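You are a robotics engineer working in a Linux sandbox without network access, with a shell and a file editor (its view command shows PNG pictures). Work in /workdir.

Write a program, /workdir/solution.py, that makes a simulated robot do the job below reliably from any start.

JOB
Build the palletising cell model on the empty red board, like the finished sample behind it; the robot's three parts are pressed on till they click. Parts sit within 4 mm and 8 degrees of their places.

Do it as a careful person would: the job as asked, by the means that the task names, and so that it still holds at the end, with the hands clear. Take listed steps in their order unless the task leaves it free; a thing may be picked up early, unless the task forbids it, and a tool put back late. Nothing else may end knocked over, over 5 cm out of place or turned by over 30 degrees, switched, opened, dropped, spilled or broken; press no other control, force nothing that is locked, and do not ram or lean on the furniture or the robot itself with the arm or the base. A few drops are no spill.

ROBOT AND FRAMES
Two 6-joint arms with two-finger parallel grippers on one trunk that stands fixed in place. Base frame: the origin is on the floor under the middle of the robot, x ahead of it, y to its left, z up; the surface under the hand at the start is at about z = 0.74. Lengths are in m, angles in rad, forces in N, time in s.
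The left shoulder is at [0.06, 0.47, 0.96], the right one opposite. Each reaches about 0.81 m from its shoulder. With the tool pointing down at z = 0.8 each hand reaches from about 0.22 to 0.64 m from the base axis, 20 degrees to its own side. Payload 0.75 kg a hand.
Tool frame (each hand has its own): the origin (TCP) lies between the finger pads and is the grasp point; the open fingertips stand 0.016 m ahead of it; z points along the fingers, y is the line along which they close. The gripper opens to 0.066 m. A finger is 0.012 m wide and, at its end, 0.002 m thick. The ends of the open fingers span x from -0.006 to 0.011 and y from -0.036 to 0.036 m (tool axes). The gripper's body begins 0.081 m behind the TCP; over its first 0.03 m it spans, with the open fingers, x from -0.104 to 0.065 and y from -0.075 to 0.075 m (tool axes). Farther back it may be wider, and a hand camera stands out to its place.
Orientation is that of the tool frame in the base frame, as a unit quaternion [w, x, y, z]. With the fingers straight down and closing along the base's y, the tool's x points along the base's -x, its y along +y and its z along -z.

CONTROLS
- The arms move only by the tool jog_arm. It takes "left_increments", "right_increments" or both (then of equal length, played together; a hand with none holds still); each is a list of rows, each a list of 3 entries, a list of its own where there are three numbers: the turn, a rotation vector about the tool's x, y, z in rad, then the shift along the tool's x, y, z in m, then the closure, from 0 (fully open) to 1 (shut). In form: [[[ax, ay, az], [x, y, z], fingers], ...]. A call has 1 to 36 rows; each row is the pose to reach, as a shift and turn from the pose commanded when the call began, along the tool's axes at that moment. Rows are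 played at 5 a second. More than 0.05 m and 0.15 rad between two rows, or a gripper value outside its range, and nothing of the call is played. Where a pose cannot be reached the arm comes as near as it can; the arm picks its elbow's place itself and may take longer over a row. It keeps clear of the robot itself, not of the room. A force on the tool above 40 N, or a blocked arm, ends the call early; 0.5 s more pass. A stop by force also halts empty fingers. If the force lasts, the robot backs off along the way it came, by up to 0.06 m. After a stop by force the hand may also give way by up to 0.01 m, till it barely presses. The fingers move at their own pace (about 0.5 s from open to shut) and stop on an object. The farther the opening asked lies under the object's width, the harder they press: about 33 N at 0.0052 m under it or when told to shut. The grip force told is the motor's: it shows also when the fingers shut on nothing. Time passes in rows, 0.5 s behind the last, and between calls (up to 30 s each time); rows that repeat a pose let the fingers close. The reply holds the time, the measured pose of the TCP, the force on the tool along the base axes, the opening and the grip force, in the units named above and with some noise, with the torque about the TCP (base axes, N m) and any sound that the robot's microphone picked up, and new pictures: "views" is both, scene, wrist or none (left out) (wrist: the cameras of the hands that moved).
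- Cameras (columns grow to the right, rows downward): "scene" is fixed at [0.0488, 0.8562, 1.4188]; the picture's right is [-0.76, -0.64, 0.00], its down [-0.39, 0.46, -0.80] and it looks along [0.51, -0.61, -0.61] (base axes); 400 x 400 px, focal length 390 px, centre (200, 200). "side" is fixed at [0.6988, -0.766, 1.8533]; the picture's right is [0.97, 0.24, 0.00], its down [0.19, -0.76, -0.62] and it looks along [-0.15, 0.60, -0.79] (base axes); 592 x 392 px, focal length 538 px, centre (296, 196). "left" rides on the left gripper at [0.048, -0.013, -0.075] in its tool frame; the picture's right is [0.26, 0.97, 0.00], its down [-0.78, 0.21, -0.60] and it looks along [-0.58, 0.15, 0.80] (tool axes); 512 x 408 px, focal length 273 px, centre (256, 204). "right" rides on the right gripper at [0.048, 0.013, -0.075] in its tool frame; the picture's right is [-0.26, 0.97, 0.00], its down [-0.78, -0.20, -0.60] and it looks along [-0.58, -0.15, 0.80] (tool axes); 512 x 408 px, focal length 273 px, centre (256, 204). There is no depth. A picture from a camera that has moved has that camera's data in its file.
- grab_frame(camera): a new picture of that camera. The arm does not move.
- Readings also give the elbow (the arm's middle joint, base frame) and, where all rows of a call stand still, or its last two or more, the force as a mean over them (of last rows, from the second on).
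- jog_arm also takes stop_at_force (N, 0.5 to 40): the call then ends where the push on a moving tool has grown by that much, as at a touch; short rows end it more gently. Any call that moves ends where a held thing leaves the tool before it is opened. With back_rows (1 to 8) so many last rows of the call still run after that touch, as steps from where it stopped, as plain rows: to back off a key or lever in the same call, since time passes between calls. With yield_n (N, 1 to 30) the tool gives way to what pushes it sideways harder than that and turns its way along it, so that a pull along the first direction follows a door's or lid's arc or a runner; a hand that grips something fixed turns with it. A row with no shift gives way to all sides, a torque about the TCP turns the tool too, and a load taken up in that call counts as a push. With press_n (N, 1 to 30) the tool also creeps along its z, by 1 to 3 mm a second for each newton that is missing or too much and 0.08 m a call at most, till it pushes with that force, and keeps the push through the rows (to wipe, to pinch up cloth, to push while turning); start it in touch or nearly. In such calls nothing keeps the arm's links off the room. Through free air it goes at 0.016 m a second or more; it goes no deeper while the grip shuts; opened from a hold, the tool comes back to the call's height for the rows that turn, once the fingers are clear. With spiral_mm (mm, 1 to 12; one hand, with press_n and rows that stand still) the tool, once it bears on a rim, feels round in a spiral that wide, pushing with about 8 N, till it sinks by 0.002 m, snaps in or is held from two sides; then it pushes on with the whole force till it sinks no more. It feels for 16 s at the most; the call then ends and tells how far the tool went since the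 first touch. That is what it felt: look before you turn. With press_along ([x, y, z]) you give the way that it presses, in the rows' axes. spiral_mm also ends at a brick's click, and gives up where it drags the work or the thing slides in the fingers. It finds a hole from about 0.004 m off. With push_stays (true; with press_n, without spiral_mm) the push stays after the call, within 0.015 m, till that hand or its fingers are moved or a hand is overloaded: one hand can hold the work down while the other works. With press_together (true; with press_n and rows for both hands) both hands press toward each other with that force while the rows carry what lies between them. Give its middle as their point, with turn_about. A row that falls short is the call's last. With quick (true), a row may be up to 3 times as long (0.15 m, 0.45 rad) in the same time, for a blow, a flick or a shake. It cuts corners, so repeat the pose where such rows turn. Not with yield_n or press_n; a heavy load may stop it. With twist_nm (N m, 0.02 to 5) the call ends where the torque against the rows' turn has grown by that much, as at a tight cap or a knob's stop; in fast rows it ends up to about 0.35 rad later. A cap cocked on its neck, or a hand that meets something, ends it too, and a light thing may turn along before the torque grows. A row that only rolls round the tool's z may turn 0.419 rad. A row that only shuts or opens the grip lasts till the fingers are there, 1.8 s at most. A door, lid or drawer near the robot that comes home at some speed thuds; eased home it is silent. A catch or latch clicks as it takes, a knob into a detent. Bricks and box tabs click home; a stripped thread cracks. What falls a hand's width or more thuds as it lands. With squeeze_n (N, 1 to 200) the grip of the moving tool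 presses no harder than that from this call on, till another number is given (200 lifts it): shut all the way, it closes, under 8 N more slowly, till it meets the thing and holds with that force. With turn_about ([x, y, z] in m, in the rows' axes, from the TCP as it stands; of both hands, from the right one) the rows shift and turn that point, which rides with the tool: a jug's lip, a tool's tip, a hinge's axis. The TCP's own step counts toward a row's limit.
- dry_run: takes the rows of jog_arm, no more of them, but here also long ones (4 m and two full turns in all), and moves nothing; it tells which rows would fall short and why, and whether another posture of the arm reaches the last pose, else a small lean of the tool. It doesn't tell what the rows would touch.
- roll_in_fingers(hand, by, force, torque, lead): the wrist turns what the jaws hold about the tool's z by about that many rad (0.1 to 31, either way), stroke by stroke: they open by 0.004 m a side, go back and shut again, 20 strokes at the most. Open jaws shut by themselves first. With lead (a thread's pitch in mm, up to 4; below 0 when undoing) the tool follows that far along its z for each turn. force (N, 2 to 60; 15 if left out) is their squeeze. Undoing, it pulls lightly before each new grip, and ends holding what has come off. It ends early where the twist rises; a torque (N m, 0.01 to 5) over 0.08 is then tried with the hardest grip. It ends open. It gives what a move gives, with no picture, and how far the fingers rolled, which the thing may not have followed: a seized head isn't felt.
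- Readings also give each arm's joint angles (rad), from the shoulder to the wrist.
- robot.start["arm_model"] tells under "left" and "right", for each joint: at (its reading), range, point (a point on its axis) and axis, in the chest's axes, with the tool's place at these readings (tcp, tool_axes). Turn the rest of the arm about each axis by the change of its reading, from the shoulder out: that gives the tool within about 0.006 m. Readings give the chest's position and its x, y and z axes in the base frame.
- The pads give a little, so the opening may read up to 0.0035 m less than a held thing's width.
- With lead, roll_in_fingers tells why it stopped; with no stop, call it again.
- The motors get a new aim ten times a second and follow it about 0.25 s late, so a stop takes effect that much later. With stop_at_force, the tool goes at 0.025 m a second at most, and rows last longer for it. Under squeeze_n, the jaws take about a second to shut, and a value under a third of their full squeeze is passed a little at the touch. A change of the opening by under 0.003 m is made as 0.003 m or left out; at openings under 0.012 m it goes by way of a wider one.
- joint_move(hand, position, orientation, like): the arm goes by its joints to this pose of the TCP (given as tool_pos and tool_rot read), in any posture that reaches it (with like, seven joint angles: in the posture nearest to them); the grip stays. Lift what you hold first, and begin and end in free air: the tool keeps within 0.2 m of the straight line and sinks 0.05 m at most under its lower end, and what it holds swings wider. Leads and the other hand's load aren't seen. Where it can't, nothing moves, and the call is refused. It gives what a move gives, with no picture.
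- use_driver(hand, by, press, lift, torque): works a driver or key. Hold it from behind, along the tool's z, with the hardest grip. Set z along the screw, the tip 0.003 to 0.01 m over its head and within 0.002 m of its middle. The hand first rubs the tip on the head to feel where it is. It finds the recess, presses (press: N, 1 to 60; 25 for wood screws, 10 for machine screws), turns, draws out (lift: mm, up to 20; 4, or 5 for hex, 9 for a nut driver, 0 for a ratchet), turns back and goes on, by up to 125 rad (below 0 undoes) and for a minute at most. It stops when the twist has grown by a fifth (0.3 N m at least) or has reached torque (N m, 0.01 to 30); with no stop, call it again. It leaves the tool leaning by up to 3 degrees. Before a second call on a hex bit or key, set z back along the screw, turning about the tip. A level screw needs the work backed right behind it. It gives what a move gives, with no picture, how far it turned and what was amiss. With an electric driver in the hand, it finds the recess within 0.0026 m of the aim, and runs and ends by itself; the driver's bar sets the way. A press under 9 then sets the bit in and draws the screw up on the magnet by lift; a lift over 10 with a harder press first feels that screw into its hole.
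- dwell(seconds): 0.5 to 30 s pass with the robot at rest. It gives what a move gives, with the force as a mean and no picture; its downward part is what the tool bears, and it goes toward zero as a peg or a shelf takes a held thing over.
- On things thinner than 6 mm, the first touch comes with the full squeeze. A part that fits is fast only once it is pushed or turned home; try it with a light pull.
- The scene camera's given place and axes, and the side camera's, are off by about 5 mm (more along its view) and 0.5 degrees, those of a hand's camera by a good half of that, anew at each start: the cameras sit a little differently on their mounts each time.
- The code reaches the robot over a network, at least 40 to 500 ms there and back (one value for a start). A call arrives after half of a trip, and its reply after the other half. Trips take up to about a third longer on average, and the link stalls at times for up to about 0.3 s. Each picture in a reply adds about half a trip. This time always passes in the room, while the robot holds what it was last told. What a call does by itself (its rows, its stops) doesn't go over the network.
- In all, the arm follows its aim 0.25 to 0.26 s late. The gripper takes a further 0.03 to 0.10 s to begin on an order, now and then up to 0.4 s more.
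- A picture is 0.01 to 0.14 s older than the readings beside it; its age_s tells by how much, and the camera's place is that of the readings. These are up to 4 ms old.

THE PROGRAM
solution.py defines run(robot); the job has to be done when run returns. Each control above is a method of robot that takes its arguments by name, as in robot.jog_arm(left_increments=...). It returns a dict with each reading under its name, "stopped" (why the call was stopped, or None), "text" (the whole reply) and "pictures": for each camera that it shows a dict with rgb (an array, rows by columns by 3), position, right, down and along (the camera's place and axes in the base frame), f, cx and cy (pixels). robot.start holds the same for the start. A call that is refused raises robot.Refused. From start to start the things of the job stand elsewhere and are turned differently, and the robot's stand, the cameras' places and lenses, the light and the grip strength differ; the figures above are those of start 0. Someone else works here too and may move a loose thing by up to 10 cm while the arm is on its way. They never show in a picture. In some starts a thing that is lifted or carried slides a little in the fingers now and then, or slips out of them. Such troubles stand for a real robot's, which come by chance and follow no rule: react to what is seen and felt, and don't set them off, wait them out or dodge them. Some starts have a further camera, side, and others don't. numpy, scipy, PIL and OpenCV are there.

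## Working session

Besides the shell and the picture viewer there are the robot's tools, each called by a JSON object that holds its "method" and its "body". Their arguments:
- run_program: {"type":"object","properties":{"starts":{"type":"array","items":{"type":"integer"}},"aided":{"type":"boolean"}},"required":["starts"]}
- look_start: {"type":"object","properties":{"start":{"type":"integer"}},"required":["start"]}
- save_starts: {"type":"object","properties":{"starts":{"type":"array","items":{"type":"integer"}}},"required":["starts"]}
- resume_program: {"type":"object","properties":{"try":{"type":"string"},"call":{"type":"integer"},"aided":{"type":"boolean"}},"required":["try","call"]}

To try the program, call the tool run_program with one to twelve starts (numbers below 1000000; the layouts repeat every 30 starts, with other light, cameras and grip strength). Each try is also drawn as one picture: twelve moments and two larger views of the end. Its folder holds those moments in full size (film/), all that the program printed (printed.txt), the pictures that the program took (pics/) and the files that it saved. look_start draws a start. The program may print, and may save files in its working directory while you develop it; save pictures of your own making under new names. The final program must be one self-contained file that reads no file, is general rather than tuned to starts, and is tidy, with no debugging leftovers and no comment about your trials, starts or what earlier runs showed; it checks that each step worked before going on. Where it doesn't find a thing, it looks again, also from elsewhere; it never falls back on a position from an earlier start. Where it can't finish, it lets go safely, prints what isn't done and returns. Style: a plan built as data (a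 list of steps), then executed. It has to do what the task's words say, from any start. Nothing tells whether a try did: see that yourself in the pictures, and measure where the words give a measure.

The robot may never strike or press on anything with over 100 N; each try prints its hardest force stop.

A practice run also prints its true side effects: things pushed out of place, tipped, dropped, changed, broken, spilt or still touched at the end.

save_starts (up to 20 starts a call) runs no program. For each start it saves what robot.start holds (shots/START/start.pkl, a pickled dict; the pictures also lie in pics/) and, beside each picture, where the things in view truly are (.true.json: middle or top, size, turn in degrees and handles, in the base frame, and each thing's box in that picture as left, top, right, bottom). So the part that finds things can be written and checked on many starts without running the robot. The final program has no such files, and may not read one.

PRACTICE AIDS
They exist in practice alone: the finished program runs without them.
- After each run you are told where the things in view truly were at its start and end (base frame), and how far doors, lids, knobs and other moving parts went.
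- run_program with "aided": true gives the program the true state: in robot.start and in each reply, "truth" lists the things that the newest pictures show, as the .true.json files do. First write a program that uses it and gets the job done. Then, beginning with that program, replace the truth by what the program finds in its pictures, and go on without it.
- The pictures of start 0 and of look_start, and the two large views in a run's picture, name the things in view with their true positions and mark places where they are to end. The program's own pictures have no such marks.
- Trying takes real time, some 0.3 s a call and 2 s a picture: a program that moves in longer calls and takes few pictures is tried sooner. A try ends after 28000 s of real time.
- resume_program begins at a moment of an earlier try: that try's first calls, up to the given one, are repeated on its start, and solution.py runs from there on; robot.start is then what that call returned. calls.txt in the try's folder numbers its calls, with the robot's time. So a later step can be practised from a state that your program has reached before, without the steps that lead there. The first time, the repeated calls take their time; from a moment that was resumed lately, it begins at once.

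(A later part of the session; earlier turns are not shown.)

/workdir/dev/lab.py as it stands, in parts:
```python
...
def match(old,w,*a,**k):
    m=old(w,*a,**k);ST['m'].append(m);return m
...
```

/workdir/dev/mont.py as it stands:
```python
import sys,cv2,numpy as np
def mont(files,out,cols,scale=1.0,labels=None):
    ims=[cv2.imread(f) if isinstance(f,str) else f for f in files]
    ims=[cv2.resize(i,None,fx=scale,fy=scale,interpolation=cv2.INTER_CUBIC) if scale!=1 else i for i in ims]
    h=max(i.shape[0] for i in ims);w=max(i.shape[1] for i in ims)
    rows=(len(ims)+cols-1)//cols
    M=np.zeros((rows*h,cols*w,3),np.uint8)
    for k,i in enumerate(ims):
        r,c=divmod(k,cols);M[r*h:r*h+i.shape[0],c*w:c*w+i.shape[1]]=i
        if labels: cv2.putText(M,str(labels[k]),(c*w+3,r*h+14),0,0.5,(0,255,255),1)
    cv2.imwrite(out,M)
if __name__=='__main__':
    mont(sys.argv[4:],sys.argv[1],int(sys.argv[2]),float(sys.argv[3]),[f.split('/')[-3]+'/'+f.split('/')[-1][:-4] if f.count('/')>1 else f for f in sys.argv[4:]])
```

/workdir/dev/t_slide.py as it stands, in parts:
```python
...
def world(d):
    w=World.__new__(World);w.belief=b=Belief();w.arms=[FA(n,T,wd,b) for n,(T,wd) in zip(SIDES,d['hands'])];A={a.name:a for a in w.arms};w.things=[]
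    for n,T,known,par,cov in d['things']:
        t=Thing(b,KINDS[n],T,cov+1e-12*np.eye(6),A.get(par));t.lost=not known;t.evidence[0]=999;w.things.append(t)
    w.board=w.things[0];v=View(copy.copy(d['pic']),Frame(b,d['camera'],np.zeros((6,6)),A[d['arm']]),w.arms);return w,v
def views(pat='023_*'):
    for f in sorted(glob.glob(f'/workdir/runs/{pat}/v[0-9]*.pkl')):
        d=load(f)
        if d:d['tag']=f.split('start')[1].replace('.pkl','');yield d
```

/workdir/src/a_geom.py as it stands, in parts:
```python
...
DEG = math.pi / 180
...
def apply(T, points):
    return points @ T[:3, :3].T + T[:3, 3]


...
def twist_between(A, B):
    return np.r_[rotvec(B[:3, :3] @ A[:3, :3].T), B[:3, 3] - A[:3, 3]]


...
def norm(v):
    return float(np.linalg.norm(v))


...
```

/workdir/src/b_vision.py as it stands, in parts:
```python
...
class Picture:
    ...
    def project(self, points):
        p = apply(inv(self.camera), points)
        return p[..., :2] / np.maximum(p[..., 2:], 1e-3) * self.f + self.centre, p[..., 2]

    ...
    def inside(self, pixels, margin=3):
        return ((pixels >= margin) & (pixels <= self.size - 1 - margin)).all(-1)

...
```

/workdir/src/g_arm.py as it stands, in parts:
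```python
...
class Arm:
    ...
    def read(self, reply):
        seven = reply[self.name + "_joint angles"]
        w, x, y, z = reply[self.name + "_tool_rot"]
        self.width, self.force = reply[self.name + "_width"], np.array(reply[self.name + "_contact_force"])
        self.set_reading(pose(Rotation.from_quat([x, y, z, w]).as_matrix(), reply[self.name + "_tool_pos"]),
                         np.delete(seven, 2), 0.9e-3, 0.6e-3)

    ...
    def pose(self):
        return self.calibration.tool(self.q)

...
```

```bash
cd /workdir && cat src/j_routes.py && cat dev/lab.py && cat dev/t_plan.py
```

```text
# ---------------------------------------------------------------- routes: which hand takes a part, how, and by way of what

Hold = namedtuple("Hold", "arm tool width cost askew", defaults=(0.0,))
Route = namedtuple("Route", "cost hold then", defaults=(None,))
Put = namedtuple("Put", "pose final")
Pass = namedtuple("Pass", "giver_pose taker")
NO_ROUTE = Route(np.inf, None)
TRANSFER_COST = 2.0


@functools.lru_cache(maxsize=None)
def meeting_poses(side):
    """Poses of a hand that holds a part out to the other one."""
    return np.array([pose(rot_z((90 * side + turn) * DEG) @ rot_y((90 + dip) * DEG) @ rot_z(roll * DEG), (x, y, z))
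                     for x in (0.36, 0.44) for y in (-0.08, 0, 0.08) for z in (0.9, 0.98, 1.06)
                     for turn in range(-75, 31, 15) for turn in [turn * side] for dip in range(-15, 76, 15)
                     for roll in range(0, 360, 30)])


class Router:
    """Finds the cheapest way to bring a part to its place: directly, by way of the table, or from hand to hand."""

    def __init__(self, arms, kind, relief, goal, clicks):
        self.arms, self.kind, self.relief, self.goal, self.clicks = arms, kind, relief, goal, clicks
        self.all_holds = [Hold(arm, *grasp) for arm in arms for grasp in kind.grasps]
        self.meetings = {}

    def rate(self, holds, T, lenient=False):
        """Each hold's cost with the part at T, and the turn of the part that suits it best."""
        costs, spins = np.full((len(holds), len(self.kind.spins)), np.inf), self.kind.spins
        for arm in self.arms:
            i = [k for k, hold in enumerate(holds) if hold.arm is arm]
            if i:
                tools = T @ spins @ np.array([holds[k].tool for k in i])[:, None]
                widths = np.repeat([holds[k].width for k in i], len(spins))
                costs[i] = hold_costs(arm, tools.reshape(-1, 4, 4), widths, self.relief, lenient).reshape(len(i), -1)
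        return costs.min(1), spins[costs.argmin(1)]

    def picks(self, T, lenient=False):
        """The ways to pick the part up at T, best first."""
        holds = self.all_holds
        costs, spins = self.rate(holds, T, lenient)
        if lenient and not self.kind.round and costs.min() == np.inf:
            holds = self.askew(T)
            costs, spins = self.rate(holds, T, lenient)
        return sorted([h._replace(tool=spin @ h.tool, cost=h.cost + cost)
                       for h, cost, spin in zip(holds, costs, spins) if cost < np.inf], key=lambda h: h.cost)

    def askew(self, T):
        """Holds with the hand turned off the part's line, about the vertical; the fingers turn the part as they shut."""
        holds = []
        for hold, angle in itertools.product(self.all_holds, np.array([10, -10, 20, -20, 30, -30]) * DEG):
            tool = inv(T) @ turned_about(T @ hold.tool, apply(T @ hold.tool, PAD), angle * Z)
            if (T @ tool)[2, 2] < -0.15 and posture_costs(hold.arm, T @ tool, True)[0] < np.inf:
                width = self.kind.span(tool, FULL_OPENING)
                if width < FULL_OPENING - 0.008:
                    holds.append(Hold(hold.arm, tool, width, hold.cost + 1 + 4 * abs(angle), angle))
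        return holds

    def finishes(self, holds, lenient=False):
        """Routes by which these holds put the part straight in its place."""
        costs, spins = self.rate(holds, shifted(self.goal, 0.002 * Z), lenient)
        if self.clicks:
            off_axis = np.array([norm(apply(hold.tool, PAD)[:2]) for hold in holds])
            costs = np.where(off_axis < 0.012, 1.5 * costs + 80 * off_axis, np.inf)
        return sorted([Route(h.cost + cost, h, Put(self.goal @ spin, True))
                       for h, cost, spin in zip(holds, costs, spins) if cost < np.inf], key=lambda route: route.cost)

    def spots(self, rests):
        """Free and level places between the arms at which the part can be left in one of these rests."""
        places = [(x, y, TABLE_Z) for x in np.arange(0.33, 0.6, 0.015) for y in np.arange(-0.21, 0.22, 0.015)]
        places = np.array(sorted(places, key=lambda p: math.hypot(p[0] - 0.06, abs(p[1]) + 0.47)))
        found = []
        for rest, yaw in itertools.product(rests, range(0, 1 if self.kind.round else 360 // len(self.kind.spins), 30)):
            T = at(yaw=yaw) @ rest
            T = shifted(T, -apply(T, self.kind.shape.middle) * [1, 1, 0])
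            points = places[:, None] + thinned(apply(T, self.kind.load) * [1, 1, 0], 0.008)
            highest, lowest = -self.relief.gap(points, 0.009).min(1), -self.relief.gap(points, 0).max(1)
            taken = []
            for place in (places + highest[:, None] * Z)[(highest - lowest < 0.001) & (highest < DECK * MM + 0.002)]:
                if len(taken) < (12 if self.kind.round else 3) and all(norm(place - other) > 0.04 for other in taken):
                    taken.append(place)
            found += [shifted(T, place) for place in taken]
        return found

    def anywhere(self, hold):
        """A place at which this hold can leave the part for now, or None."""
        for rests in (self.kind.steady, self.kind.rests):
            costs = [(*self.rate([hold], T, True), T) for T in self.spots(rests)]
            cost, spin, T = min(costs, key=lambda option: option[0][0], default=([np.inf], None, None))
            if cost[0] < np.inf:
                return Put(T @ spin[0], False)
        return None

    def onward(self):
        """The routes that may follow a transfer."""
        return self.finishes(self.all_holds) or self.finishes(self.all_holds, True)

    def stations(self):
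        """Places on the table from which the part can be taken straight to its place, with the cost of that."""
        onward = varied(self.onward, 16)
        holds, costs = [route.hold for route in onward], [route.cost for route in onward]
        options = [((self.rate(holds, T)[0] + costs).min(), T) for T in (self.spots(self.kind.steady) if onward else ())]
        return sorted([option for option in options if option[0] < np.inf], key=lambda option: option[0])

    def by_table(self, holds, stations, lenient):
        """For each hold its best route by way of one of these places, best first."""
        routes = [NO_ROUTE] * len(holds)
        for later, T in stations:
            costs, spins = self.rate(holds, T, lenient)
            routes = [cheapest([route, Route(hold.cost + cost + TRANSFER_COST + later, hold, Put(T @ spin, False))])
                      for route, hold, cost, spin in zip(routes, holds, costs, spins)]
        return sorted([route for route in routes if route.hold], key=lambda route: route.cost)

    def meeting(self, giver, taker):
        """The giver's best tool pose for a handover, and its cost."""
        if giver.arm not in self.meetings:
            poses = meeting_poses(giver.arm.side)
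            costs = posture_costs(giver.arm, poses)[0] + 3 * (poses[:, 2, 3] - 0.9)
            self.meetings[giver.arm] = poses[costs < 2], costs[costs < 2]
        poses, costs = self.meetings[giver.arm]
        theirs = poses @ (inv(giver.tool) @ taker.tool)
        their_costs, q = posture_costs(taker.arm, theirs)
        costs = costs + their_costs
        carried = np.vstack([finger_points(FULL_OPENING), apply(inv(giver.tool), self.kind.load)])
        for i in np.argsort(costs)[:min(60, np.isfinite(costs).sum())]:
            back, their_back = (T @ pose(p=-0.06 * Z) for T in (poses[i], theirs[i]))
            their_back_cost, back_q = posture_costs(taker.arm, their_back, True)
            mine, others = arm_balls(giver.arm.side, poses[i]), arm_balls(taker.arm.side, theirs[i])
            if (np.isfinite(their_back_cost + posture_costs(giver.arm, back, True)[0]) and np.abs(back_q - q[i]).max() < 1
                    and balls_apart(mine, (others[0][-6:], others[1][-6:])) > 0.03
                    and balls_apart((mine[0][-6:], mine[1][-6:]), others) > 0.03
                    and not self.relief.crowding(giver.arm.side, np.array([poses[i], back]), carried).any()
                    and not self.relief.crowding(taker.arm.side, np.array([theirs[i], their_back]),
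                                                 finger_points(FULL_OPENING)).any()):
                return poses[i], costs[i]
        return None, np.inf

    def by_air(self, holds, onward, lenient, patience=400):
        best = NO_ROUTE
        spins = self.kind.spins[::3 if self.kind.round else 1]
        takers = [(route.hold._replace(tool=spin @ route.hold.tool), route.cost) for route in onward for spin in spins]
        if not takers:
            return best
        a, b = np.array([hold.tool for hold in holds]), np.array([hold.tool for hold, _ in takers])
        facing = a[:, :3, 2] @ b[:, :3, 2].T
        apart = np.linalg.norm(apply_all(a, PAD[None]) - apply_all(b, PAD[None])[:, 0], axis=2)
        other = np.array([hold.arm.side for hold in holds])[:, None] != [hold.arm.side for hold, _ in takers]
        costs = np.add.outer([hold.cost for hold in holds], [cost for _, cost in takers]) + TRANSFER_COST
        costs = np.where(other & (facing < 0.4) & (apart > 0.018), costs + 0.5 * (facing + 1), np.inf)
        order = np.argsort(costs, axis=None)[:min(20000, np.isfinite(costs).sum())]
        for i, j in zip(*np.unravel_index(order, costs.shape)):
            if costs[i, j] + 0.3 > best.cost or patience <= 0:
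                break
            giver, taker = holds[i], takers[j][0]
            bodies = [(apply(hold.tool, HAND_BALLS[:, :3]), HAND_BALLS[:, 3]) for hold in (giver, taker)]
            if balls_apart(*bodies) < 0.012:
                continue
            gap, patience = hands_apart(giver.tool, giver.width, taker.tool, taker.width), patience - 1
            if gap > (0.016 if lenient else 0.022):
                T, cost = self.meeting(giver, taker)
                cost, patience = cost + costs[i, j] + 20 * max(0.04 - gap, 0), patience - 8
                if cost < best.cost:
                    best = Route(cost, giver, Pass(T, taker))
        return best

    def roundabout(self, holds):
        """A route with two transfers: from hand to hand and then by the table, or by the table and then anyhow."""
        best = self.by_air(holds, self.by_table(self.all_holds, self.stations, False), True)
        firsts = [cheapest(self.by_table(varied(holds, 16), [(0, T)], True)) for T in self.spots(self.kind.steady)]
        for first in sorted(firsts, key=lambda route: route.cost)[:24]:
            if first.cost + TRANSFER_COST + 2 < best.cost:
                best = cheapest([best, first._replace(cost=first.cost + self.route(self.picks(first.then.pose)).cost)])
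        return best

    def route(self, holds, lenient=False):
        """The best route that begins with one of these holds."""
        best = cheapest(self.finishes(holds, lenient))
        if not holds or best.cost < holds[0].cost + TRANSFER_COST + 0.5:
            return best
        best = cheapest([best, *self.by_table(varied(holds, 16), self.stations, lenient), self.by_air(holds, self.onward, lenient)])
        return self.roundabout(holds) if lenient and self.onward and not best.hold else best


def cheapest(routes):
    return min([NO_ROUTE, *routes], key=lambda route: route.cost)


def varied(options, count):
    """The best few holds (or routes) for each arm that are not much alike."""
    chosen = []
    for option in options:
        hold = getattr(option, "hold", option)
        rivals = [h for h in (getattr(o, "hold", o) for o in chosen) if h.arm is hold.arm]
        if len(rivals) < count and all(np.abs(h.tool - hold.tool)[:3].max(0) @ [1, 0, 1, 20] > 0.3 for h in rivals):
            chosen.append(option)
    return chosen

import pickle,time,traceback
SC=np.r_[[1/DEG]*3,[1000]*3]
np.set_printoptions(precision=1,suppress=True,linewidth=200)
T0=time.time();LOG=open('log.txt','w');ST={'n':0,'v':0,'t':0,'d':0}
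def say(*a):print(f"[{ST['n']} {ST['t']:.0f}s c{time.process_time():.0f} w{time.time()-T0:.0f}]"+' '*ST['d'],*a,file=LOG,flush=True)
def extra(r):return [l for l in r['text'].split('\n') if l and not l.startswith(('left_','right_','chest','time_s','taken','stops so far','left joints allow','right joints allow'))]
class Rec:
    def __init__(s,robot):s.robot=robot;s.start=robot.start;s.Refused=robot.Refused
    def __getattr__(s,name):
        if name.startswith('__'):raise AttributeError(name)
        def f(**k):
            ST['n']+=1
            try:r=getattr(s.robot,name)(**k)
            except s.Refused as e:say('REFUSED',name,e,k if name=='joint_move' else '');raise
            ST['t']=r.get('time_s',ST['t'])
            if extra(r) and name!='grab_frame':say('TEXT',name,extra(r))
            if r.get('truth'):ST['truth']=r['truth']
            return r
        return f
def brief(x):
    if isinstance(x,Thing):return f'{x.kind.name}@{x.middle*1000}'
    if isinstance(x,Arm):return x.name
    if isinstance(x,Hold):return f'{x.arm.name} pad{apply(x.tool,PAD)*1000} z{x.tool[:3,2]} w{x.width*1000:.0f} c{x.cost:.1f}'
    if isinstance(x,Pass):return f'pass at {x.giver_pose[:3,3]*1000} to {brief(x.taker)}'
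    if isinstance(x,Step):return x.name
    return ''
def traced(cls,name,show=lambda r:r):
    old=getattr(cls,name)
    def f(self,*a,**k):
        say('>',name,*[b for b in map(brief,a) if b]);ST['d']+=1
        try:r=old(self,*a,**k)
        except Exception as e:ST['d']-=1;say('!',name,repr(e));raise
        ST['d']-=1
        if r is not None:say('<',name,show(r))
        return r
    setattr(cls,name,f)
for c,n in((Hands,'pick'),(Hands,'hand_over'),(Hands,'put'),(Hands,'press'),(Scout,'inspect'),(Scout,'hunt'),(Scout,'relocate'),(Builder,'recover'),(Builder,'audit'),(Scout,'confirm'),(Hands,'ease'),(Arm,'move_joints')):traced(c,n)
traced(Builder,'ordered',lambda r:[s.name for s in r])
traced(Builder,'next_pick',lambda r:(r[0].name,brief(r[1]),round(r[2].cost,1),type(r[2].then).__name__))
def patch(cls):
    def deco(f):
        old=getattr(cls,f.__name__);setattr(cls,f.__name__,lambda self,*a,**k:f(old,self,*a,**k))
    return deco
def dump(w,v):
    p=v.picture;im=(255*(p.rgb[...,::-1]/255.)**.7).astype(np.uint8);im=cv2.resize(im,None,fx=2,fy=2,interpolation=cv2.INTER_CUBIC)
    for t in v.tried:
        if t.known:
            L=outline(p,t.kind.shape,t.pose,w.around(t,v),5)
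            if len(L.points):
                for q in (p.project(apply(t.pose,L.points))[0]+.5)*2-.5:cv2.circle(im,(int(round(q[0]*8)),int(round(q[1]*8))),8,(0,255,0),-1,cv2.LINE_AA,3)
    cv2.putText(im,f'v{v.n}',(5,25),0,.8,(255,255,255),2);cv2.imwrite(f'v{v.n:03d}.jpg',im,[1,80])
@patch(World)
def look(old,w,arm):
    v=old(w,arm);ST['v']+=1;v.n=ST['v'];v.tried=[];v.call=ST['n']
    pickle.dump(dict(png=cv2.imencode(".png",v.picture.rgb)[1],call=v.call,arm=arm.name,camera=v.pose,f=v.picture.f,things=[(t.kind.name,t.pose,t.known,getattr(t.parent,'name',None),w.belief.doubt(w.slopes_in(v,t))) for t in w.things],hands=[(a.pose,a.width) for a in w.arms]),open(f'v{v.n:03d}.pkl','wb'))
    return v
@patch(World)
def match(old,w,*a,**k):
    m=old(w,*a,**k);ST['m'].append(m);return m
@patch(World)
def sight(old,w,t,v,*a,**k):
    ST['m']=[];T=inv(v.pose)@t.pose;r=old(w,t,v,*a,**k)
    if ST['m'] and ST.get('surveyed') and r is not None:
        m=ST['m'];v.tried.append(t);R=both(v.pose[:3,:3]);say(f'v{v.n} {v.arm.name[0]} {t.kind.name} {r} {m[0].share:.2f}'+(f'/{max(x.share for x in m[1:]):.2f}' if m[1:] else ''),f'n{m[0].count:.0f}',R@twist_between(T,inv(v.pose)@t.pose)*SC,(t.evidence-t.evidence[0])[1:] if len(t.evidence)>1 else '');dump(w,v)
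    return r
def colour_evidence(picture, shape, poses, others):
    """For poses that look much alike: how well the pixels in which they differ go with each."""
    corners = picture.project(np.vstack([apply(T, shape.corners) for T in poses]))[0]
    low, high = np.maximum(corners.min(0) - 8, 1), np.minimum(corners.max(0) + 8, picture.size - 2)
    step = max(1, int((high - low).max() / 90))
    grid = np.stack(np.meshgrid(*[np.arange(int(a), int(b), step) for a, b in zip(low, high)]), -1).reshape(-1, 2)
    if not len(grid):
        return np.zeros(len(poses))
    paints = np.array([picture.cast(grid.astype(float), [(shape, T)] + others)[1] for T in poses])
    telling = (paints != paints[0]).any(0) & (paints != PAINT["unknown"]).all(0) & (paints != PAINT["finger"]).all(0)
    return likeness(picture)[paints[:, telling], grid[telling, 1], grid[telling, 0]].sum(1) * step / 255

@patch(World)
def learn(old,w,t,v,m):
    old(w,t,v,m)
    if len(t.evidence)>1:
        P=[t.pose@u for u in t.kind.look_alikes];a=w.around(t,v);c=colour_evidence(v.picture,t.kind.shape,P,a)
        e=np.array([merit(fit(v.picture,t.kind.shape,T,spread(0.3*DEG,0.3*MM),a,3)) for T in P]);say(f'way v{v.n}',t.kind.name,'edge',(e-e[0])[1:],'col',(c-c[0])[1:])
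@patch(World)
def examine(old,w,*a):
    f=old(w,*a);w.finds.append(f);return f
@patch(World)
def search(old,w,t,vs,*a,**k):
    w.finds=[];r=old(w,t,vs,*a,**k);say('search',t.kind.name,r,[round(f.quality,2) for f in w.finds],brief(t) if r else '',[v.n for v in vs][-1]);return r
@patch(Scout)
def survey(old,s):
    old(s);ST['surveyed']=1;w=s.world
    pickle.dump(([(t.kind.name,t.pose) for t in w.things if t.known],[a.calibration.state for a in w.arms]),open('lay.pkl','wb'))
@patch(Hands)
def lower(old,h,t,pl):
    a=t.parent;o=lambda:(t.pose-pl.goal())[:3,3]*1000;b=o();d=norm(h.doubt(t,pl))*1000;tw=twist_between(pl.goal(),t.pose)[:3]/DEG;r=old(h,t,pl)
    say('lower',t.kind.name,f'sunk {r*1000:.1f}/{pl.depth*1000:.0f} doubt {d:.2f}','from',b,'to',o(),'turn',tw,'tilt',round(math.degrees(math.acos(-a.pose[2,2]))));return r
@patch(Place)
def holds(old,pl,t,*a):
    r=old(pl,t,*a);say('holds',t.kind.name,r,twist_between(pl.goal(),t.pose)*SC);return r
@patch(Hands)
def take(old,h,a,t,p):
    say('take width',round(a.width*1000,1),'pad off',a.pose[:3,:3].T@(apply(t.pose,p)-apply(a.pose,PAD))*1000,'tilt',round(math.degrees(math.acos(-a.pose[2,2]))));old(h,a,t,p)
@patch(Arm)
def push(old,a,q,point,force,*r):
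    T=a.pose;x=old(a,q,point,force,*r)
    if norm(force):say('push',force,'read',a.force,'moved',twist_between(T,a.pose)*SC)
    return x
class Pk(pickle.Pickler):
    def persistent_id(s,o):
        if isinstance(o,type) and globals().get(o.__name__) is o:return('g',o.__name__)
        if isinstance(o,Kind):return('k',o.name)
        if isinstance(o,Rec):return('r',)
        if isinstance(o,Backdrop):return('n',)
        if o is BODY:return('g','BODY')
def keep(b):
    with open(f's{ST["n"]:04d}.pkl','wb') as f:Pk(f).dump(b)
@patch(Builder)
def recover(old,b):keep(b);old(b)
@patch(Builder)
def ordered(old,b,p):keep(b);return old(b,p)
@patch(Builder)
def build(old,b,p):
    try:old(b,p)
    finally:keep(b)
_run=run
def run(robot):
    try:_run(Rec(robot))
    except Exception:say(traceback.format_exc());print('CRASH',traceback.format_exc()[-200:])
    finally:
        import resource;say('END',resource.getrusage(0).ru_maxrss//1024,'MB')
@patch(Arm)
def glide(old,a,T,*r):
    S=a.pose;old(a,T,*r);m=(apply(a.pose,PAD)-apply(T,PAD))*1000
    if norm(m)>3 and (len(r)<2 or r[1]) or ST.get('all'):say('MISS',a.name[0],m,'of',(apply(T,PAD)-apply(S,PAD))*1000,'F',a.force,'lag',a.lag_state[:3].T.ravel()*1000)
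exec(open('/workdir/dev/core.py').read())
def builder(s):
    L,cal=pickle.load(open(f'/workdir/dev/lay_{s}.pkl','rb'))
    class Fake:start=pickle.load(open('/workdir/shots/0/start.pkl','rb'))
    b=Builder(Fake);w=b.world;L=list(L)
    for a,c in zip(w.arms,cal):a.calibration.state=c.copy()
    for t in w.things:
        i=next((i for i,(n,T) in enumerate(L) if n==t.kind.name),None)
        if i is not None:t.put(L.pop(i)[1],ON_THE_LEVEL);t.lost=False
    return b
def desc(T,h):
    t=T@h.tool;return f"{h.arm.name[0]}{math.degrees(math.acos(min(1,-t[2,2]))):.0f}{'v' if t[2,0]<-.1 else ''}"
def short(n):return ''.join(x[:2] for x in n.split())
if __name__=='__main__':
  for s in map(int,sys.argv[1:]):
    b=builder(s);w=b.world;t0=time.time();plan=b.ordered(PLAN);t1=time.time();out=[]
    while (c:=b.next_pick(plan)):
        st,t,r=c;how='P' if isinstance(r.then,Pass) else '' if r.then.final else 'T'
        out.append(f'{short(st.name)}'+(f':{how}{r.cost:.1f}' if how or r.cost>3 else ''));t.put(b.seat(st),IN_SOCKET,w.board);b.placed[st.name]=t
    for st in plan:
        if st.name not in b.placed:
            ro=b.router(st);out.append(f'!!{st.name}(picks {[len(b.router(st,[t]).picks(t.pose,True)) for t in b.stock(st) if t.known]} fin {len(ro.finishes(ro.all_holds))})')
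    print(s,' '.join(out),f'{t1-t0:.0f}+{time.time()-t1:.0f}s',flush=True)
```

```bash
cd /workdir && grep -h "now the measured one" runs/026_*/log.txt | cut -c1-420 | head -4; grep -n "\.other(" src/*.py | wc -l; grep -n "floor" src/*.py | cut -c1-140; cat dev/ed.py; cat dev/sheet.py; ls runs/026_start94 | head -20 | tr '\n' ' '
```

```text
[280 509s c64 w570]  TEXT jog_arm ['stopped in row 8 (right hand): the held thing left the tool; the commanded pose is now the measured one']
6
src/h_kinds.py:10:def pinch(centre, closing, width, cost=0.0, floor=None):
src/h_kinds.py:13:    A floor (its normal, and how far beyond the centre it lies) keeps the fingertips from going farther.
src/h_kinds.py:15:    return np.array(centre) * MM, unit(np.array(closing, float)), width * MM, cost, floor
src/h_kinds.py:61:        for centre, closing, width, cost, floor in self.pinches:
src/h_kinds.py:67:                if floor:
src/h_kinds.py:68:                    inward = floor[0] * np.sign(floor[0] @ z)
src/h_kinds.py:71:                    tool = shifted(tool, z * (floor[1] * MM - ((apply(tool, FINGERTIP) - centre) @ inward).max()) / (inwar
def sub(f,a,b,n=1):
    f='/workdir/'+f;s=open(f).read();assert s.count(a)>=1,(f,a);open(f,'w').write(s.replace(a,b) if n==0 else s.replace(a,b,n))
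def between(f,a,b,new):
    f='/workdir/'+f;s=open(f).read();i=s.index(a);j=s.index(b,i+1) if b else len(s);open(f,'w').write(s[:i]+new+s[j:])
import sys,cv2,numpy as np
run=sys.argv[1];ims=[]
for a in sys.argv[2:]:
    n,*c=a.split(':');im=cv2.imread(f'/workdir/runs/{run}/v{int(n):03d}.jpg')
    if im is None:continue
    if c:x,y,r=map(int,c[0].split(','));im=cv2.copyMakeBorder(im,r,r,r,r,0)[y:y+2*r,x:x+2*r]
    ims.append(im)
k=2 if len(ims) in(2,4) else 3 if len(ims)>1 else 1;W=min(1000,1950//k);H=W*4//5
ims=[cv2.resize(i,(int(H*i.shape[1]/i.shape[0]),H),interpolation=cv2.INTER_AREA) for i in ims];ims=[cv2.copyMakeBorder(i,0,0,0,max(0,W-i.shape[1]),0)[:,:W] for i in ims]
while len(ims)%k:ims.append(ims[0]*0)
cv2.imwrite('/workdir/view/a.png',np.vstack([np.hstack(ims[i:i+k]) for i in range(0,len(ims),k)]))
calls.txt film film.png lay.pkl log.txt pics printed.txt s0024.pkl s0873.pkl solution.py v001.pkl v002.pkl v003.pkl v004.pkl v005.pkl v006.pkl v007.pkl v008.pkl v009.jpg v009.pkl 
```

```bash
cd /workdir && for s in 94 112; do echo == $s; grep -E "pallet|board" runs/026_start$s/log.txt | awk '/> put pallet/{p=1} p{print} /next_pick/&&p&&!/pallet/{exit}' | cut -c1-150 | head -48; done
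```

```text
== 94
[266 556s c61 w589] > put pallet@[ 473.9 -152.5  779.8]
[270 571s c61 w605]  v65 r pallet True 0.99 n152 [-0.2 -0.2  0.  -0.  -0.1 -0. ] 
[273 576s c61 w609]  v66 r pallet True 0.98 n153 [-0.1 -0.1  0.  -0.  -0.  -0. ] 
[276 586s c61 w619]  v67 l board True 0.88 n719 [ 0.2 -0.2  0.1  0.5  1.8 -0.1] 
[276 586s c61 w619]  v67 l pallet True 0.77 n124 [ 0.6 -0.3  0.   1.4 -0.1  4.3] 
[280 600s c62 w634]  v68 l board True 0.93 n676 [ 0.  -0.1  0.1  1.1  0.9  0.6] 
[280 600s c62 w634]  v68 l pallet True 0.75 n117 [-0.   0.4  0.1  0.7  1.1  1.7] 
[288 617s c62 w655]  lower pallet sunk 0.6/5 doubt 0.67 from [-0.4 -0.1 10.1] to [1.3 1.8 4.4] turn [-0.1 -0.   0.2] tilt 21
[290 619s c63 w658]  v69 r pallet True 0.91/0.97 n152 [-0.1 -0.  -0.  -0.  -0.1 -0.3] 
[292 626s c65 w668]  v70 l board True 0.90/0.90 n1056 [-0.  -0.2 -0.   0.7 -0.1 -0.1] 
[292 626s c65 w668]  v70 l pallet True 0.78 n115 [ 0.3 -0.1  0.1 -1.8  2.3  1.5] 
[297 639s c65 w683]  lower pallet sunk -0.4/5 doubt 0.51 from [-0.1  0.3  9.7] to [-0.4  3.6  5.4] turn [-0.  -0.1  0.1] tilt 21
[299 641s c66 w687]  v71 r pallet True 0.92/0.92 n151 [-0.3 -0.1  0.   0.1  0.1  0.4] 
[305 651s c67 w698]  v72 l board True 0.85/0.85 n355 [ 0.1 -0.2  0.1  0.1  0.8 -0.3] 
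[305 651s c69 w700]  v72 l pallet False 0.39/0.59 n165 [0. 0. 0. 0. 0. 0.] 
[312 668s c69 w717]  v73 l board True 0.80 n1446 [ 0.  -0.1 -0.1  0.1  0.2  0.3] 
[312 668s c70 w717]  v73 l pallet True 0.70/0.79 n145 [-3.3  0.6  0.3  5.1  7.5 -0.2] 
[316 684s c71 w734]  v74 l board True 0.81 n879 [ 0.1 -0.1 -0.  -0.  -0.4  1.5] 
[316 684s c72 w736]  v74 l pallet False 0.41/0.82 n77 [0. 0. 0. 0. 0. 0.] 
[322 696s c72 w748]  v75 l board True 0.78 n876 [ 0.   0.  -0.  -0.1 -0.1  0.1] 
[322 696s c73 w750]  v75 l pallet False 0.49/0.53 n85 [0. 0. 0. 0. 0. 0.] 
[323 696s c73 w752]  v76 r pallet True 0.84 n132 [ 1.2 -0.2  0.3  1.1  1.8  2.5] 
[330 713s c73 w773]  lower pallet sunk -7.1/5 doubt 1.17 from [ 0.6  0.6 11.7] to [ 3.2  2.9 12.1] turn [ 0.  -0.1  0. ] tilt 23
[332 714s c74 w776]  v77 r pallet True 0.69/0.99 n150 [ -0.1  -0.2  -0.3  -3.3 -10.2  -3.3] 
[336 729s c76 w797]  v78 l board True 0.85/0.85 n1067 [-0.1  0.1 -0.1  0.4 -0.2 -0.3] 
[336 729s c76 w798]  v78 l pallet True 0.84 n137 [ 0.5  0.   0.1 -2.5 -1.7 -2.3] 
[342 741s c76 w812]  v79 l board True 0.86 n1017 [-0.1  0.  -0.   0.   0.  -0. ] 
[342 741s c76 w812]  v79 l pallet True 0.73 n145 [-0.9  0.2 -0.1  0.7 -1.7 -3.4] 
[343 741s c77 w813]  v80 r pallet True 0.99 n149 [-0.1 -0.1  0.  -0.   0.   0.1] 
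[349 754s c77 w825]  lower pallet sunk 4.2/5 doubt 0.77 from [-0.6  0.1 10.5] to [ 0.1 -0.9  0.8] turn [-0.1 -0.1  0. ] tilt 23
[349 754s c77 w825]  > ease pallet@[550.   24.2 764.5]
[352 757s c78 w832]  v81 l board True 0.89/0.89 n998 [-0.   0.   0.  -0.1 -0.1  0.1] 
[352 757s c79 w833]  v81 l pallet True 0.91/0.95 n126 [ 0.4 -0.4  0.  -1.4  4.6  5.1] 
[353 757s c79 w837]  v82 r pallet True 0.85 n172 [-0.2  0.9  0.   1.2 -3.  -4. ] 
[353 757s c79 w837]  holds pallet False [ 0.3  0.4  0.1 -0.8  3.4  4.2]
[356 764s c80 w844]  v83 r pallet True 0.93/0.94 n150 [-0.6  0.6  0.2 -0.5 -0.2 -1.6] 
[358 771s c80 w852]  v84 l board True 0.83 n641 [ 0.1 -0.1 -0.1 -0.8 -0.1  0.3] 
[358 771s c81 w853]  v84 l pallet True 0.63/0.65 n119 [-1.2 -0.3 -0.1  1.7  0.  -2.8] 
[360 780s c81 w862]  v85 l board True 0.89 n679 [-0.1 -0.1 -0.2  0.6 -0.3 -0.5] 
[360 780s c82 w863]  v85 l pallet True 0.70/0.75 n164 [ 0.2  0.8 -0.2 -0.1 -0.9  0.9] 
[366 792s c82 w876]  lower pallet sunk 3.0/5 doubt 0.88 from [ 0.3 -0.6  8. ] to [-0.6  1.2  2. ] turn [-0.1  0.1 -0. ] tilt 24
[366 792s c82 w876]  > ease pallet@[549.4  25.6 765.7]
[369 796s c83 w883]  v86 l board True 0.89/0.89 n692 [-0.  -0.1  0.1 -0.1  0.2 -0.4] 
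[369 796s c84 w883]  v86 l pallet True 0.78/0.82 n96 [ 0.1 -0.3  0.6  0.5 -1.1 -2.6] 
[370 796s c84 w885]  v87 r pallet True 0.89 n172 [-0.7 -0.5 -0.3  0.3  0.3  1. ] 
[370 796s c84 w885]  holds pallet True [-0.2 -0.4  0.2 -0.1 -0.1  0.1]
[373 805s c84 w888] < next_pick ('pallet wheel 1', 'wheel@[472.7 439.4 752.3]', np.float64(0.4), 'Put')
[392 852s c85 w916]  v91 l board True 0.91 n872 [ 0.   0.1 -0.2 -0.1 -0.8 -0.2] 
== 112
[396 875s c69 w905] > put pallet@[ 349.3 -212.3  781.2]
[400 887s c70 w917]  v77 r board True 0.88 n912 [-0.1 -0.   0.  -0.2 -0.3  0. ] 
[400 887s c70 w917]  v77 r pallet True 0.98 n220 [-0.6 -0.2 -0.1 -0.2  0.1  0.4] 
[403 892s c71 w922]  v78 r board True 0.85 n946 [-0.1 -0.1  0.   0.  -0.2 -0.2] 
[403 892s c72 w923]  v78 r pallet True 0.42/1.00 n223 [ 0.  -0.  -0.1  0.1 -0.2 -6.1] 
[410 906s c72 w934]  lower pallet sunk -2.3/0 doubt 2.19 from [-0.1 -0.1  3.9] to [-0.1  0.3  2.3] turn [-0.2  0.   0. ] tilt 1
[410 906s c72 w934]  > ease pallet@[374.9   0.3 767.1]
[415 916s c72 w939] < next_pick ('pallet', 'pallet@[375.    0.3 767.5]', np.float64(0.6), 'Put')
[415 916s c72 w939] > pick pallet@[375.    0.3 767.5] left pad[ 0.  0. 12.] z[ 0.  0. -1.] w56 c0.2
[421 936s c72 w950]  v79 l board True 0.86 n1179 [-0.1 -0.1 -0.   0.6  0.3  0.3] 
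[421 936s c73 w951]  v79 l pallet True 1.00/1.00 n176 [ 0.1 -0.2  0.4 -0.7 -0.1 -3.9] 
[424 941s c73 w954]  v80 l board True 0.87 n1166 [-0.  -0.1  0.  -0.1 -0.   0. ] 
[424 941s c73 w954]  v80 l pallet True 1.00 n221 [ 0.   0.  -0.  -0.  -0.   0.1] 
[431 954s c74 w964]  v81 l board True 0.94 n817 [-0.  -0.   0.   0.2  0.   0.1] 
[431 954s c74 w964]  v81 l pallet True 0.82 n223 [ 0.2 -0.1  0.   0.   0.7  0.2] 
[431 954s c74 w964] > put pallet@[371.1   4.4 802.9]
[433 961s c74 w970]  v82 l pallet True 0.99 n224 [0.1 0.1 0.  0.1 0.  0. ] 
[436 965s c74 w973]  v83 l pallet True 0.96 n222 [ 0. -0.  0. -0.  0.  0.] 
[438 973s c75 w980]  v84 r board True 0.94 n620 [-0.1  0.  -0.   0.2  0.3 -0. ] 
[438 973s c75 w980]  v84 r pallet True 0.72 n111 [-0.   0.1 -0.1  0.2  0.5  0.1] 
[442 986s c76 w991]  v85 r board True 0.79 n1004 [-0.2  0.1 -0.2 -0.8 -0.4  0.5] 
[442 986s c76 w991]  v85 r pallet True 0.90 n88 [ 0.1  0.1 -0.   0.2 -0.5  0.8] 
[448 998s c76 w1000]  lower pallet sunk 4.2/5 doubt 0.60 from [0.1 0.2 9.9] to [1.1 0.2 0.8] turn [0.1 0.  0.1] tilt 0
[448 998s c76 w1000]  > ease pallet@[451.4 139.2 764.8]
[451 1001s c78 w1005]  v86 r board True 0.79/0.79 n1007 [-0.1  0.  -0.   0.1 -0.   0.1] 
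[451 1001s c78 w1006]  v86 r pallet True 0.71/0.86 n54 [-0.1  0.2  0.1 -9.1 -0.1  3. ] 
[452 1001s c79 w1008]  v87 l pallet True 0.87 n207 [-0.2 -0.1 -0.2  6.8 -0.6 -1.8] 
[452 1001s c79 w1008]  holds pallet False [-0.1 -0.6 -0.2 -3.7  0.1  1.2]
[457 1012s c79 w1014]  v88 l pallet True 0.85/0.97 n200 [ 0.   0.7  0.1  2.4  0.  -1.2] 
[461 1026s c80 w1025]  v89 r board True 0.81 n861 [-0.1 -0.2  0.1 -0.2  0.4  0.3] 
[461 1026s c80 w1025]  v89 r pallet True 0.78 n87 [-0.8  0.1  0.1  0.4  0.7  0.4] 
[465 1035s c80 w1035]  lower pallet sunk 1.1/5 doubt 0.56 from [-0.3  0.2 10.3] to [ 0.9 -0.1  3.9] turn [0.  0.1 0.2] tilt 1
[467 1037s c80 w1038]  v90 l pallet True 0.96 n230 [ 0.2 -0.2 -0.   0.1  0.  -0.1] 
[476 1052s c83 w1055]  v91 r board True 0.82/0.82 n994 [-0.3  0.   0.1 -0.9  0.1 -0.2] 
[476 1052s c84 w1056]  v91 r pallet True 0.68/0.68 n114 [-0.  -0.2 -0.1  0.6  0.2 -0.6] 
[486 1068s c84 w1073]  v92 r board True 0.94 n644 [-0.1  0.   0.  -0.2  0.1 -0.2] 
[486 1068s c85 w1074]  v92 r pallet True 0.57/0.58 n115 [-0.2 -0.1 -0.  -0.1  0.2  0.3] 
[490 1082s c85 w1089]  v93 r board True 0.81 n1023 [-0.1 -0.  -0.1 -0.5  0.  -0.1] 
[490 1082s c85 w1089]  v93 r pallet True 0.86 n68 [ 0.   0.1  0.1 -0.3 -1.2  1.1] 
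[494 1091s c86 w1097]  lower pallet sunk 4.1/5 doubt 0.55 from [0.3 0.5 9.1] to [0.3 0.6 0.9] turn [-0.   0.1 -0.1] tilt 0
[494 1091s c86 w1097]  > ease pallet@[451.3 139.9 764.9]
[497 1094s c88 w1104]  v94 r board True 0.81/0.81 n1033 [-0.  -0.   0.1 -0.1  0.3  0.1] 
[497 1094s c89 w1105]  v94 r pallet True 0.75/0.85 n48 [-0.9 -0.8 -1.  -6.1  0.4  1.4] 
[498 1094s c89 w1107]  v95 l pallet True 0.88 n218 [-0.1 -1.   0.   3.5 -0.7 -1.5] 
[498 1094s c89 w1107]  holds pallet False [-0.9 -1.8 -1.3 -2.7  0.3  0.6]
[504 1107s c90 w1117]  v96 l pallet True 0.78/0.96 n229 [ 0.8  1.9  1.   3.   0.2 -0. ] 
[508 1121s c90 w1133]  v97 r board True 0.82 n852 [-0.1 -0.2  0.   0.1 -0.1  0.2] 
[508 1121s c91 w1133]  v97 r pallet True 0.72 n88 [-0.2  0.1  0.   0.2  0.2 -0.4] 
```

```bash
cd /workdir && python dev/sheet.py 026_start94 66 67 && cat dev/t_slide.py | head -30 && cat dev/core.py
```

```text
exec(open('/workdir/dev/core.py').read())
import json,os
class FA(Arm):
    pose=None
    def __init__(s,name,T,w,b):s.name,s.pose,s.width,s.b=name,T,w,b
    def slopes(s):return np.zeros((6,len(s.b.cov)))
def load(f):
    d=pickle.load(open(f,'rb'));r=os.path.dirname(f);p=f"{r}/pics/{d['call']:03d}_{d['arm']}"
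    if 'png' in d:
        j=dict(rgb=cv2.imdecode(d['png'],1),right=X,down=Y,along=Z,position=Z,f=d['f'],cx=256,cy=204)
    elif os.path.exists(p+'.png'):j=json.load(open(p+'.json'));j['rgb']=cv2.imread(p+'.png')[...,::-1]
    else:return None
    d['pic']=Picture(j);return d
def world(d):
    w=World.__new__(World);w.belief=b=Belief();w.arms=[FA(n,T,wd,b) for n,(T,wd) in zip(SIDES,d['hands'])];A={a.name:a for a in w.arms};w.things=[]
    for n,T,known,par,cov in d['things']:
        t=Thing(b,KINDS[n],T,cov+1e-12*np.eye(6),A.get(par));t.lost=not known;t.evidence[0]=999;w.things.append(t)
    w.board=w.things[0];v=View(copy.copy(d['pic']),Frame(b,d['camera'],np.zeros((6,6)),A[d['arm']]),w.arms);return w,v
def views(pat='023_*'):
    for f in sorted(glob.glob(f'/workdir/runs/{pat}/v[0-9]*.pkl')):
        d=load(f)
        if d:d['tag']=f.split('start')[1].replace('.pkl','');yield d
import glob,pickle,sys,time
for f in sorted(glob.glob('/workdir/src/[a-y]_*.py')):
    exec(compile(open(f).read(),f,'exec'),globals())
np.set_printoptions(precision=2,suppress=True,linewidth=220)
def pics(run):
    L=pickle.load(open(f'/workdir/runs/{run}/log.pkl','rb'));out=[]
    for n,k,r in L:
        if n=='grab_frame':
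            h=k['camera'];p=Picture(r['pictures'][h]);p.h=h;p.tag=r.get('tag');p.state=r.get('state');p.read=p.camera.copy();p.truth=r.get('truth');p.cmd=r.get('cmd');out.append(p)
    return out
def draw(p,items,others=(),scale=2,crop=None,gamma=0.7,step=2.0):
    im=(255*(p.rgb[...,::-1]/255.)**gamma).astype(np.uint8)
    im=cv2.resize(im,None,fx=scale,fy=scale,interpolation=cv2.INTER_CUBIC);allpx=[]
    for k,(sh,T) in enumerate(items):
        L=outline(p,sh,T,[x for j,x in enumerate(items) if j!=k]+list(others),step)
        if not len(L.points):continue
        px=(p.project(apply(T,L.points))[0]+.5)*scale-.5;allpx.append(px)
        for q,w in zip(px,L.weight):cv2.circle(im,(int(round(q[0]*8)),int(round(q[1]*8))),7,(0,255,0) if w>.5 else (255,255,0),-1,cv2.LINE_AA,3)
    if crop and allpx:
        a=np.vstack(allpx);c=((a.min(0)+a.max(0))/2).astype(int);r=crop*scale//2
        im=cv2.copyMakeBorder(im,r,r,r,r,0)[c[1]:c[1]+2*r,c[0]:c[0]+2*r].copy()
    return im
sys.path.insert(0,'/workdir/dev')
from mont import mont
class Up(pickle.Unpickler):
    def persistent_load(s,p):return globals()[p[1]] if p[0]=='g' else KINDS[p[1]] if p[0]=='k' else None
def state(run,n=None):
    f=sorted(glob.glob(f'/workdir/runs/{run}/s[0-9]*.pkl'));f=f[-1] if n is None else f[0] if n==0 else f'/workdir/runs/{run}/s{n:04d}.pkl'
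    return Up(open(f,'rb')).load()
```

View /workdir/view/a.png

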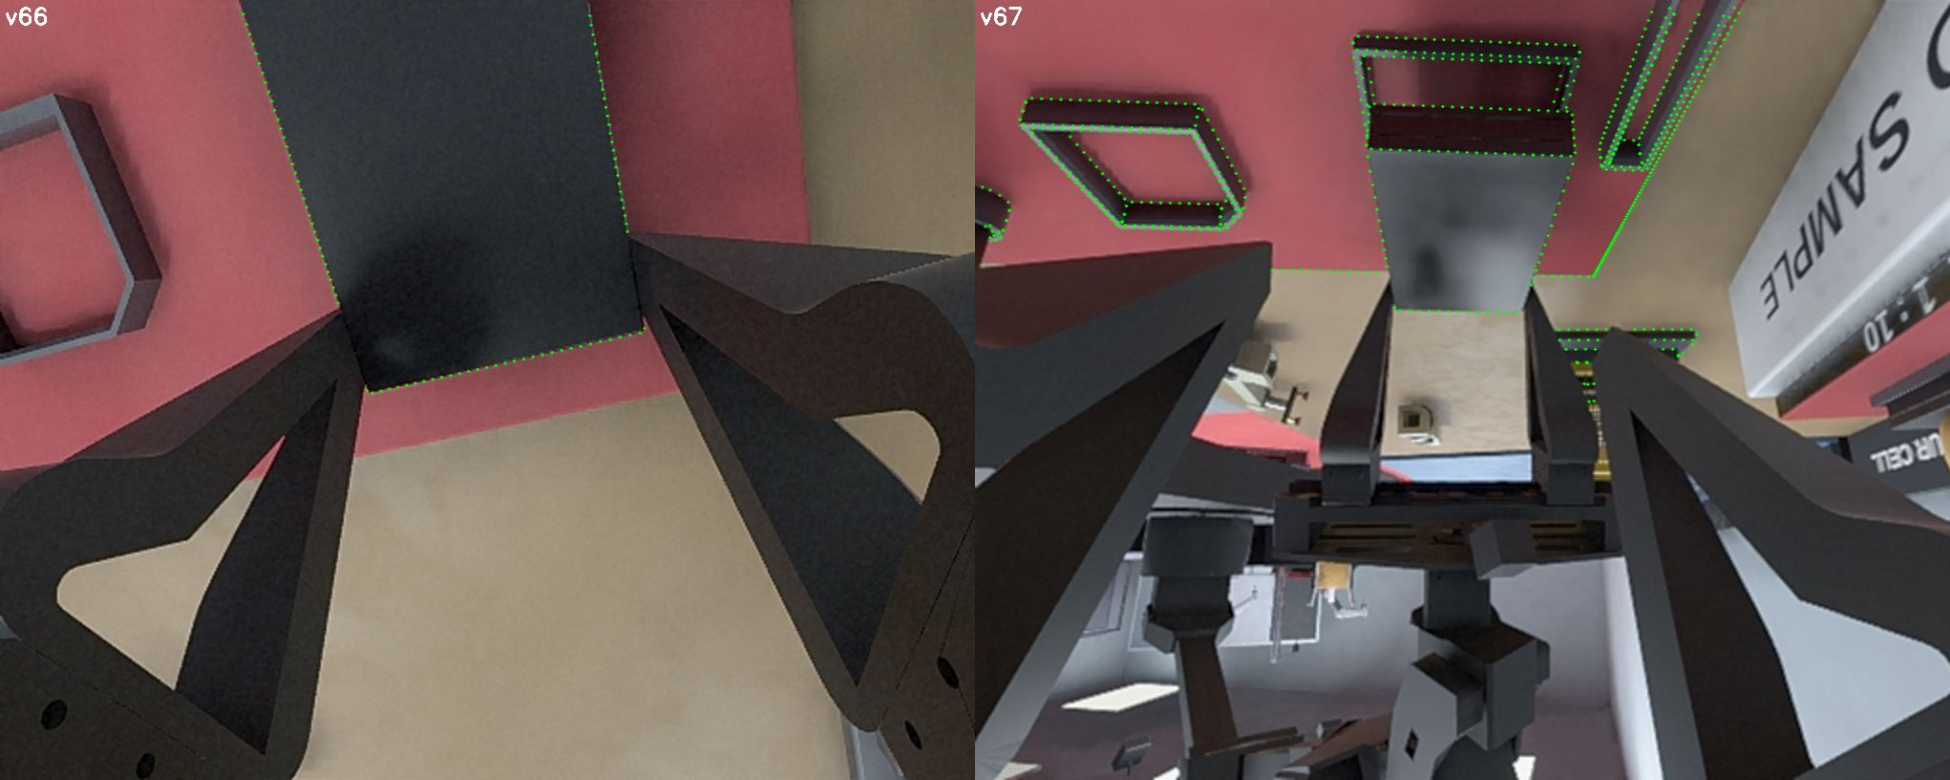

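```bash
cd /workdir && export OMP_NUM_THREADS=1 OPENBLAS_NUM_THREADS=1 && cat > dev/t_shows.py <<'E'
exec(open('/workdir/dev/t_slide.py').read().split("if __name__")[0])
rows=[]
for d in views('026_*'):
    if not d['things'][0][2]:continue
    w,v=world(d);t=w.board
    px,dep=v.picture.project(apply(t.pose,t.kind.shape.corners));s=((dep>.02)&v.picture.inside(px)).mean()
    if 0<s<=0.1:
        m=w.match(t,v,t.pose);held=[x.kind.name for x in w.things if x.parent is v.arm]
        rows.append((d['tag'],s,m.share,m.count,norm(t.middle-v.pose[:3,3]),held,twist_between(t.pose,m.pose)*np.r_[[1/DEG]*3,[1000]*3]))
print(len(rows))
a=np.array([r[1:5] for r in rows]);
for lo,hi in((0,.005),(.005,.02),(.02,.05),(.05,.1)):
    k=(a[:,0]>lo)&(a[:,0]<=hi)&(a[:,2]>15);print(lo,hi,k.sum(),'share',np.percentile(a[k,1],[2,10,50]),'count',np.percentile(a[k,2],[10,50]))
for r in rows:
    if r[3]>15 and (r[2]<.6 or np.abs(r[6][3:]).max()>4):print(r[0],np.round(r[1:5],2),r[5],r[6])
E
python dev/t_shows.py 2>&1 | tail -40
```

```text
223
0 0.005 12 share [0.64 0.66 0.77] count [27.19 53.46]
0.005 0.02 60 share [0.39 0.63 0.79] count [ 41.5  135.62]
0.02 0.05 31 share [0.5  0.56 0.74] count [ 89.41 256.1 ]
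0.05 0.1 78 share [0.61 0.68 0.84] count [137.51 375.6 ]
103/v043 [ 0.03  0.56 73.07  0.33] [] [ 0.02  0.04  0.06  0.09  0.1  -0.1 ]
103/v128 [  0.04   0.78 388.9    0.32] ['fence'] [ 0.63 -0.28 -0.11 -2.11 -4.78  5.46]
103/v134 [  0.08   0.78 307.99   0.29] [] [ 2.72  0.38  0.21 -0.87 -1.09  6.59]
103/v135 [  0.07   0.79 412.62   0.27] [] [ 0.63  0.41  0.18 -2.5  -4.13  6.55]
103/v136 [  0.08   0.79 496.94   0.28] ['fence'] [ 2.38  0.59  0.25 -1.4  -2.28  7.04]
110/v189 [  0.09   0.78 315.51   0.23] ['forearm'] [-1.12 -0.35 -0.66 -3.32 -1.53  5.36]
116/v016 [ 0.03  0.53 89.41  0.33] [] [ 0.51 -0.04 -0.38 -2.77  2.64  0.14]
116/v030 [  0.01   0.36 139.88   0.43] [] [ 0.23  0.01 -0.16 -1.19  1.06 -1.07]
116/v032 [  0.01   0.35 114.34   0.43] ['post'] [ 0.28 -0.09 -0.09 -0.14  1.93 -2.92]
116/v095 [  0.04   0.56 350.59   0.42] [] [-0.19  0.1  -0.    0.11 -0.35  0.06]
116/v096 [  0.02   0.52 244.32   0.4 ] [] [-0.64  0.06 -0.08  0.12  0.38  0.93]
116/v097 [  0.09   0.58 381.71   0.41] ['beacon'] [-0.    0.3  -0.13 -0.32 -0.25 -0.79]
90/v010 [ 0.03  0.46 52.    0.3 ] [] [ 0.58 -0.36 -0.57 -1.42  1.66 -0.15]
90/v061 [  0.03   0.73 230.58   0.29] [] [ 0.09 -0.43 -0.13 -1.3  -2.74  6.45]
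90/v090 [  0.05   0.86 554.53   0.28] ['base'] [ 2.33 -0.13  0.05 -0.3   0.42  4.9 ]
90/v091 [  0.02   0.9  460.78   0.26] ['base'] [ 5.06 -0.13 -0.11  0.25  3.07  8.82]
90/v092 [  0.03   0.93 423.84   0.28] [] [ 1.64 -0.1  -0.2   0.29 -0.11  4.36]
90/v093 [  0.02   0.86 370.66   0.26] [] [ 3.4  -0.07 -0.21 -0.51  0.84  6.95]
90/v094 [  0.02   0.9  456.29   0.27] ['base'] [ 2.77 -0.11 -0.26  0.75  0.14  6.65]
90/v133 [  0.08   0.82 592.01   0.35] [] [ 1.13 -0.66 -0.51  2.67 -1.46  4.54]
92/v051 [ 0.01  0.57 88.21  0.41] [] [ 0.01  0.12  0.15  0.37 -0.01 -0.04]
92/v053 [  0.01   0.57 159.96   0.41] ['post'] [ 0.14 -0.07 -0.11 -0.21  0.68 -0.89]
92/v062 [  0.06   0.8  466.33   0.28] [] [ 0.88 -0.85 -0.75  2.67 -2.01  4.41]
92/v097 [  0.     0.72 127.08   0.39] [] [ 0.55  0.03  0.24  2.07  2.53 -5.9 ]
94/v030 [  0.01   0.56 198.8    0.35] [] [ 0.09 -0.07 -0.14 -0.68  1.47 -1.15]
94/v031 [ 0.    0.64 63.52  0.34] [] [ 0.64 -0.24 -0.06  0.53  3.75 -6.21]
94/v032 [  0.01   0.59 231.33   0.36] ['post'] [ 0.23 -0.08 -0.08 -0.32  0.72 -0.98]
94/v069 [  0.07   0.94 330.05   0.18] ['pallet'] [ 0.24  0.27 -0.15  1.91  1.56  5.01]
94/v071 [  0.08   0.93 316.33   0.18] ['pallet'] [ 0.27  0.17 -0.02  0.07  3.23  5.86]
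94/v076 [  0.07   0.88 340.89   0.18] ['pallet'] [ 0.31  0.23 -0.13  2.35  1.45  4.72]
98/v025 [ 0.07  0.63 38.84  0.38] [] [ 0.67  0.92  1.13  2.45  5.88 -0.12]
```

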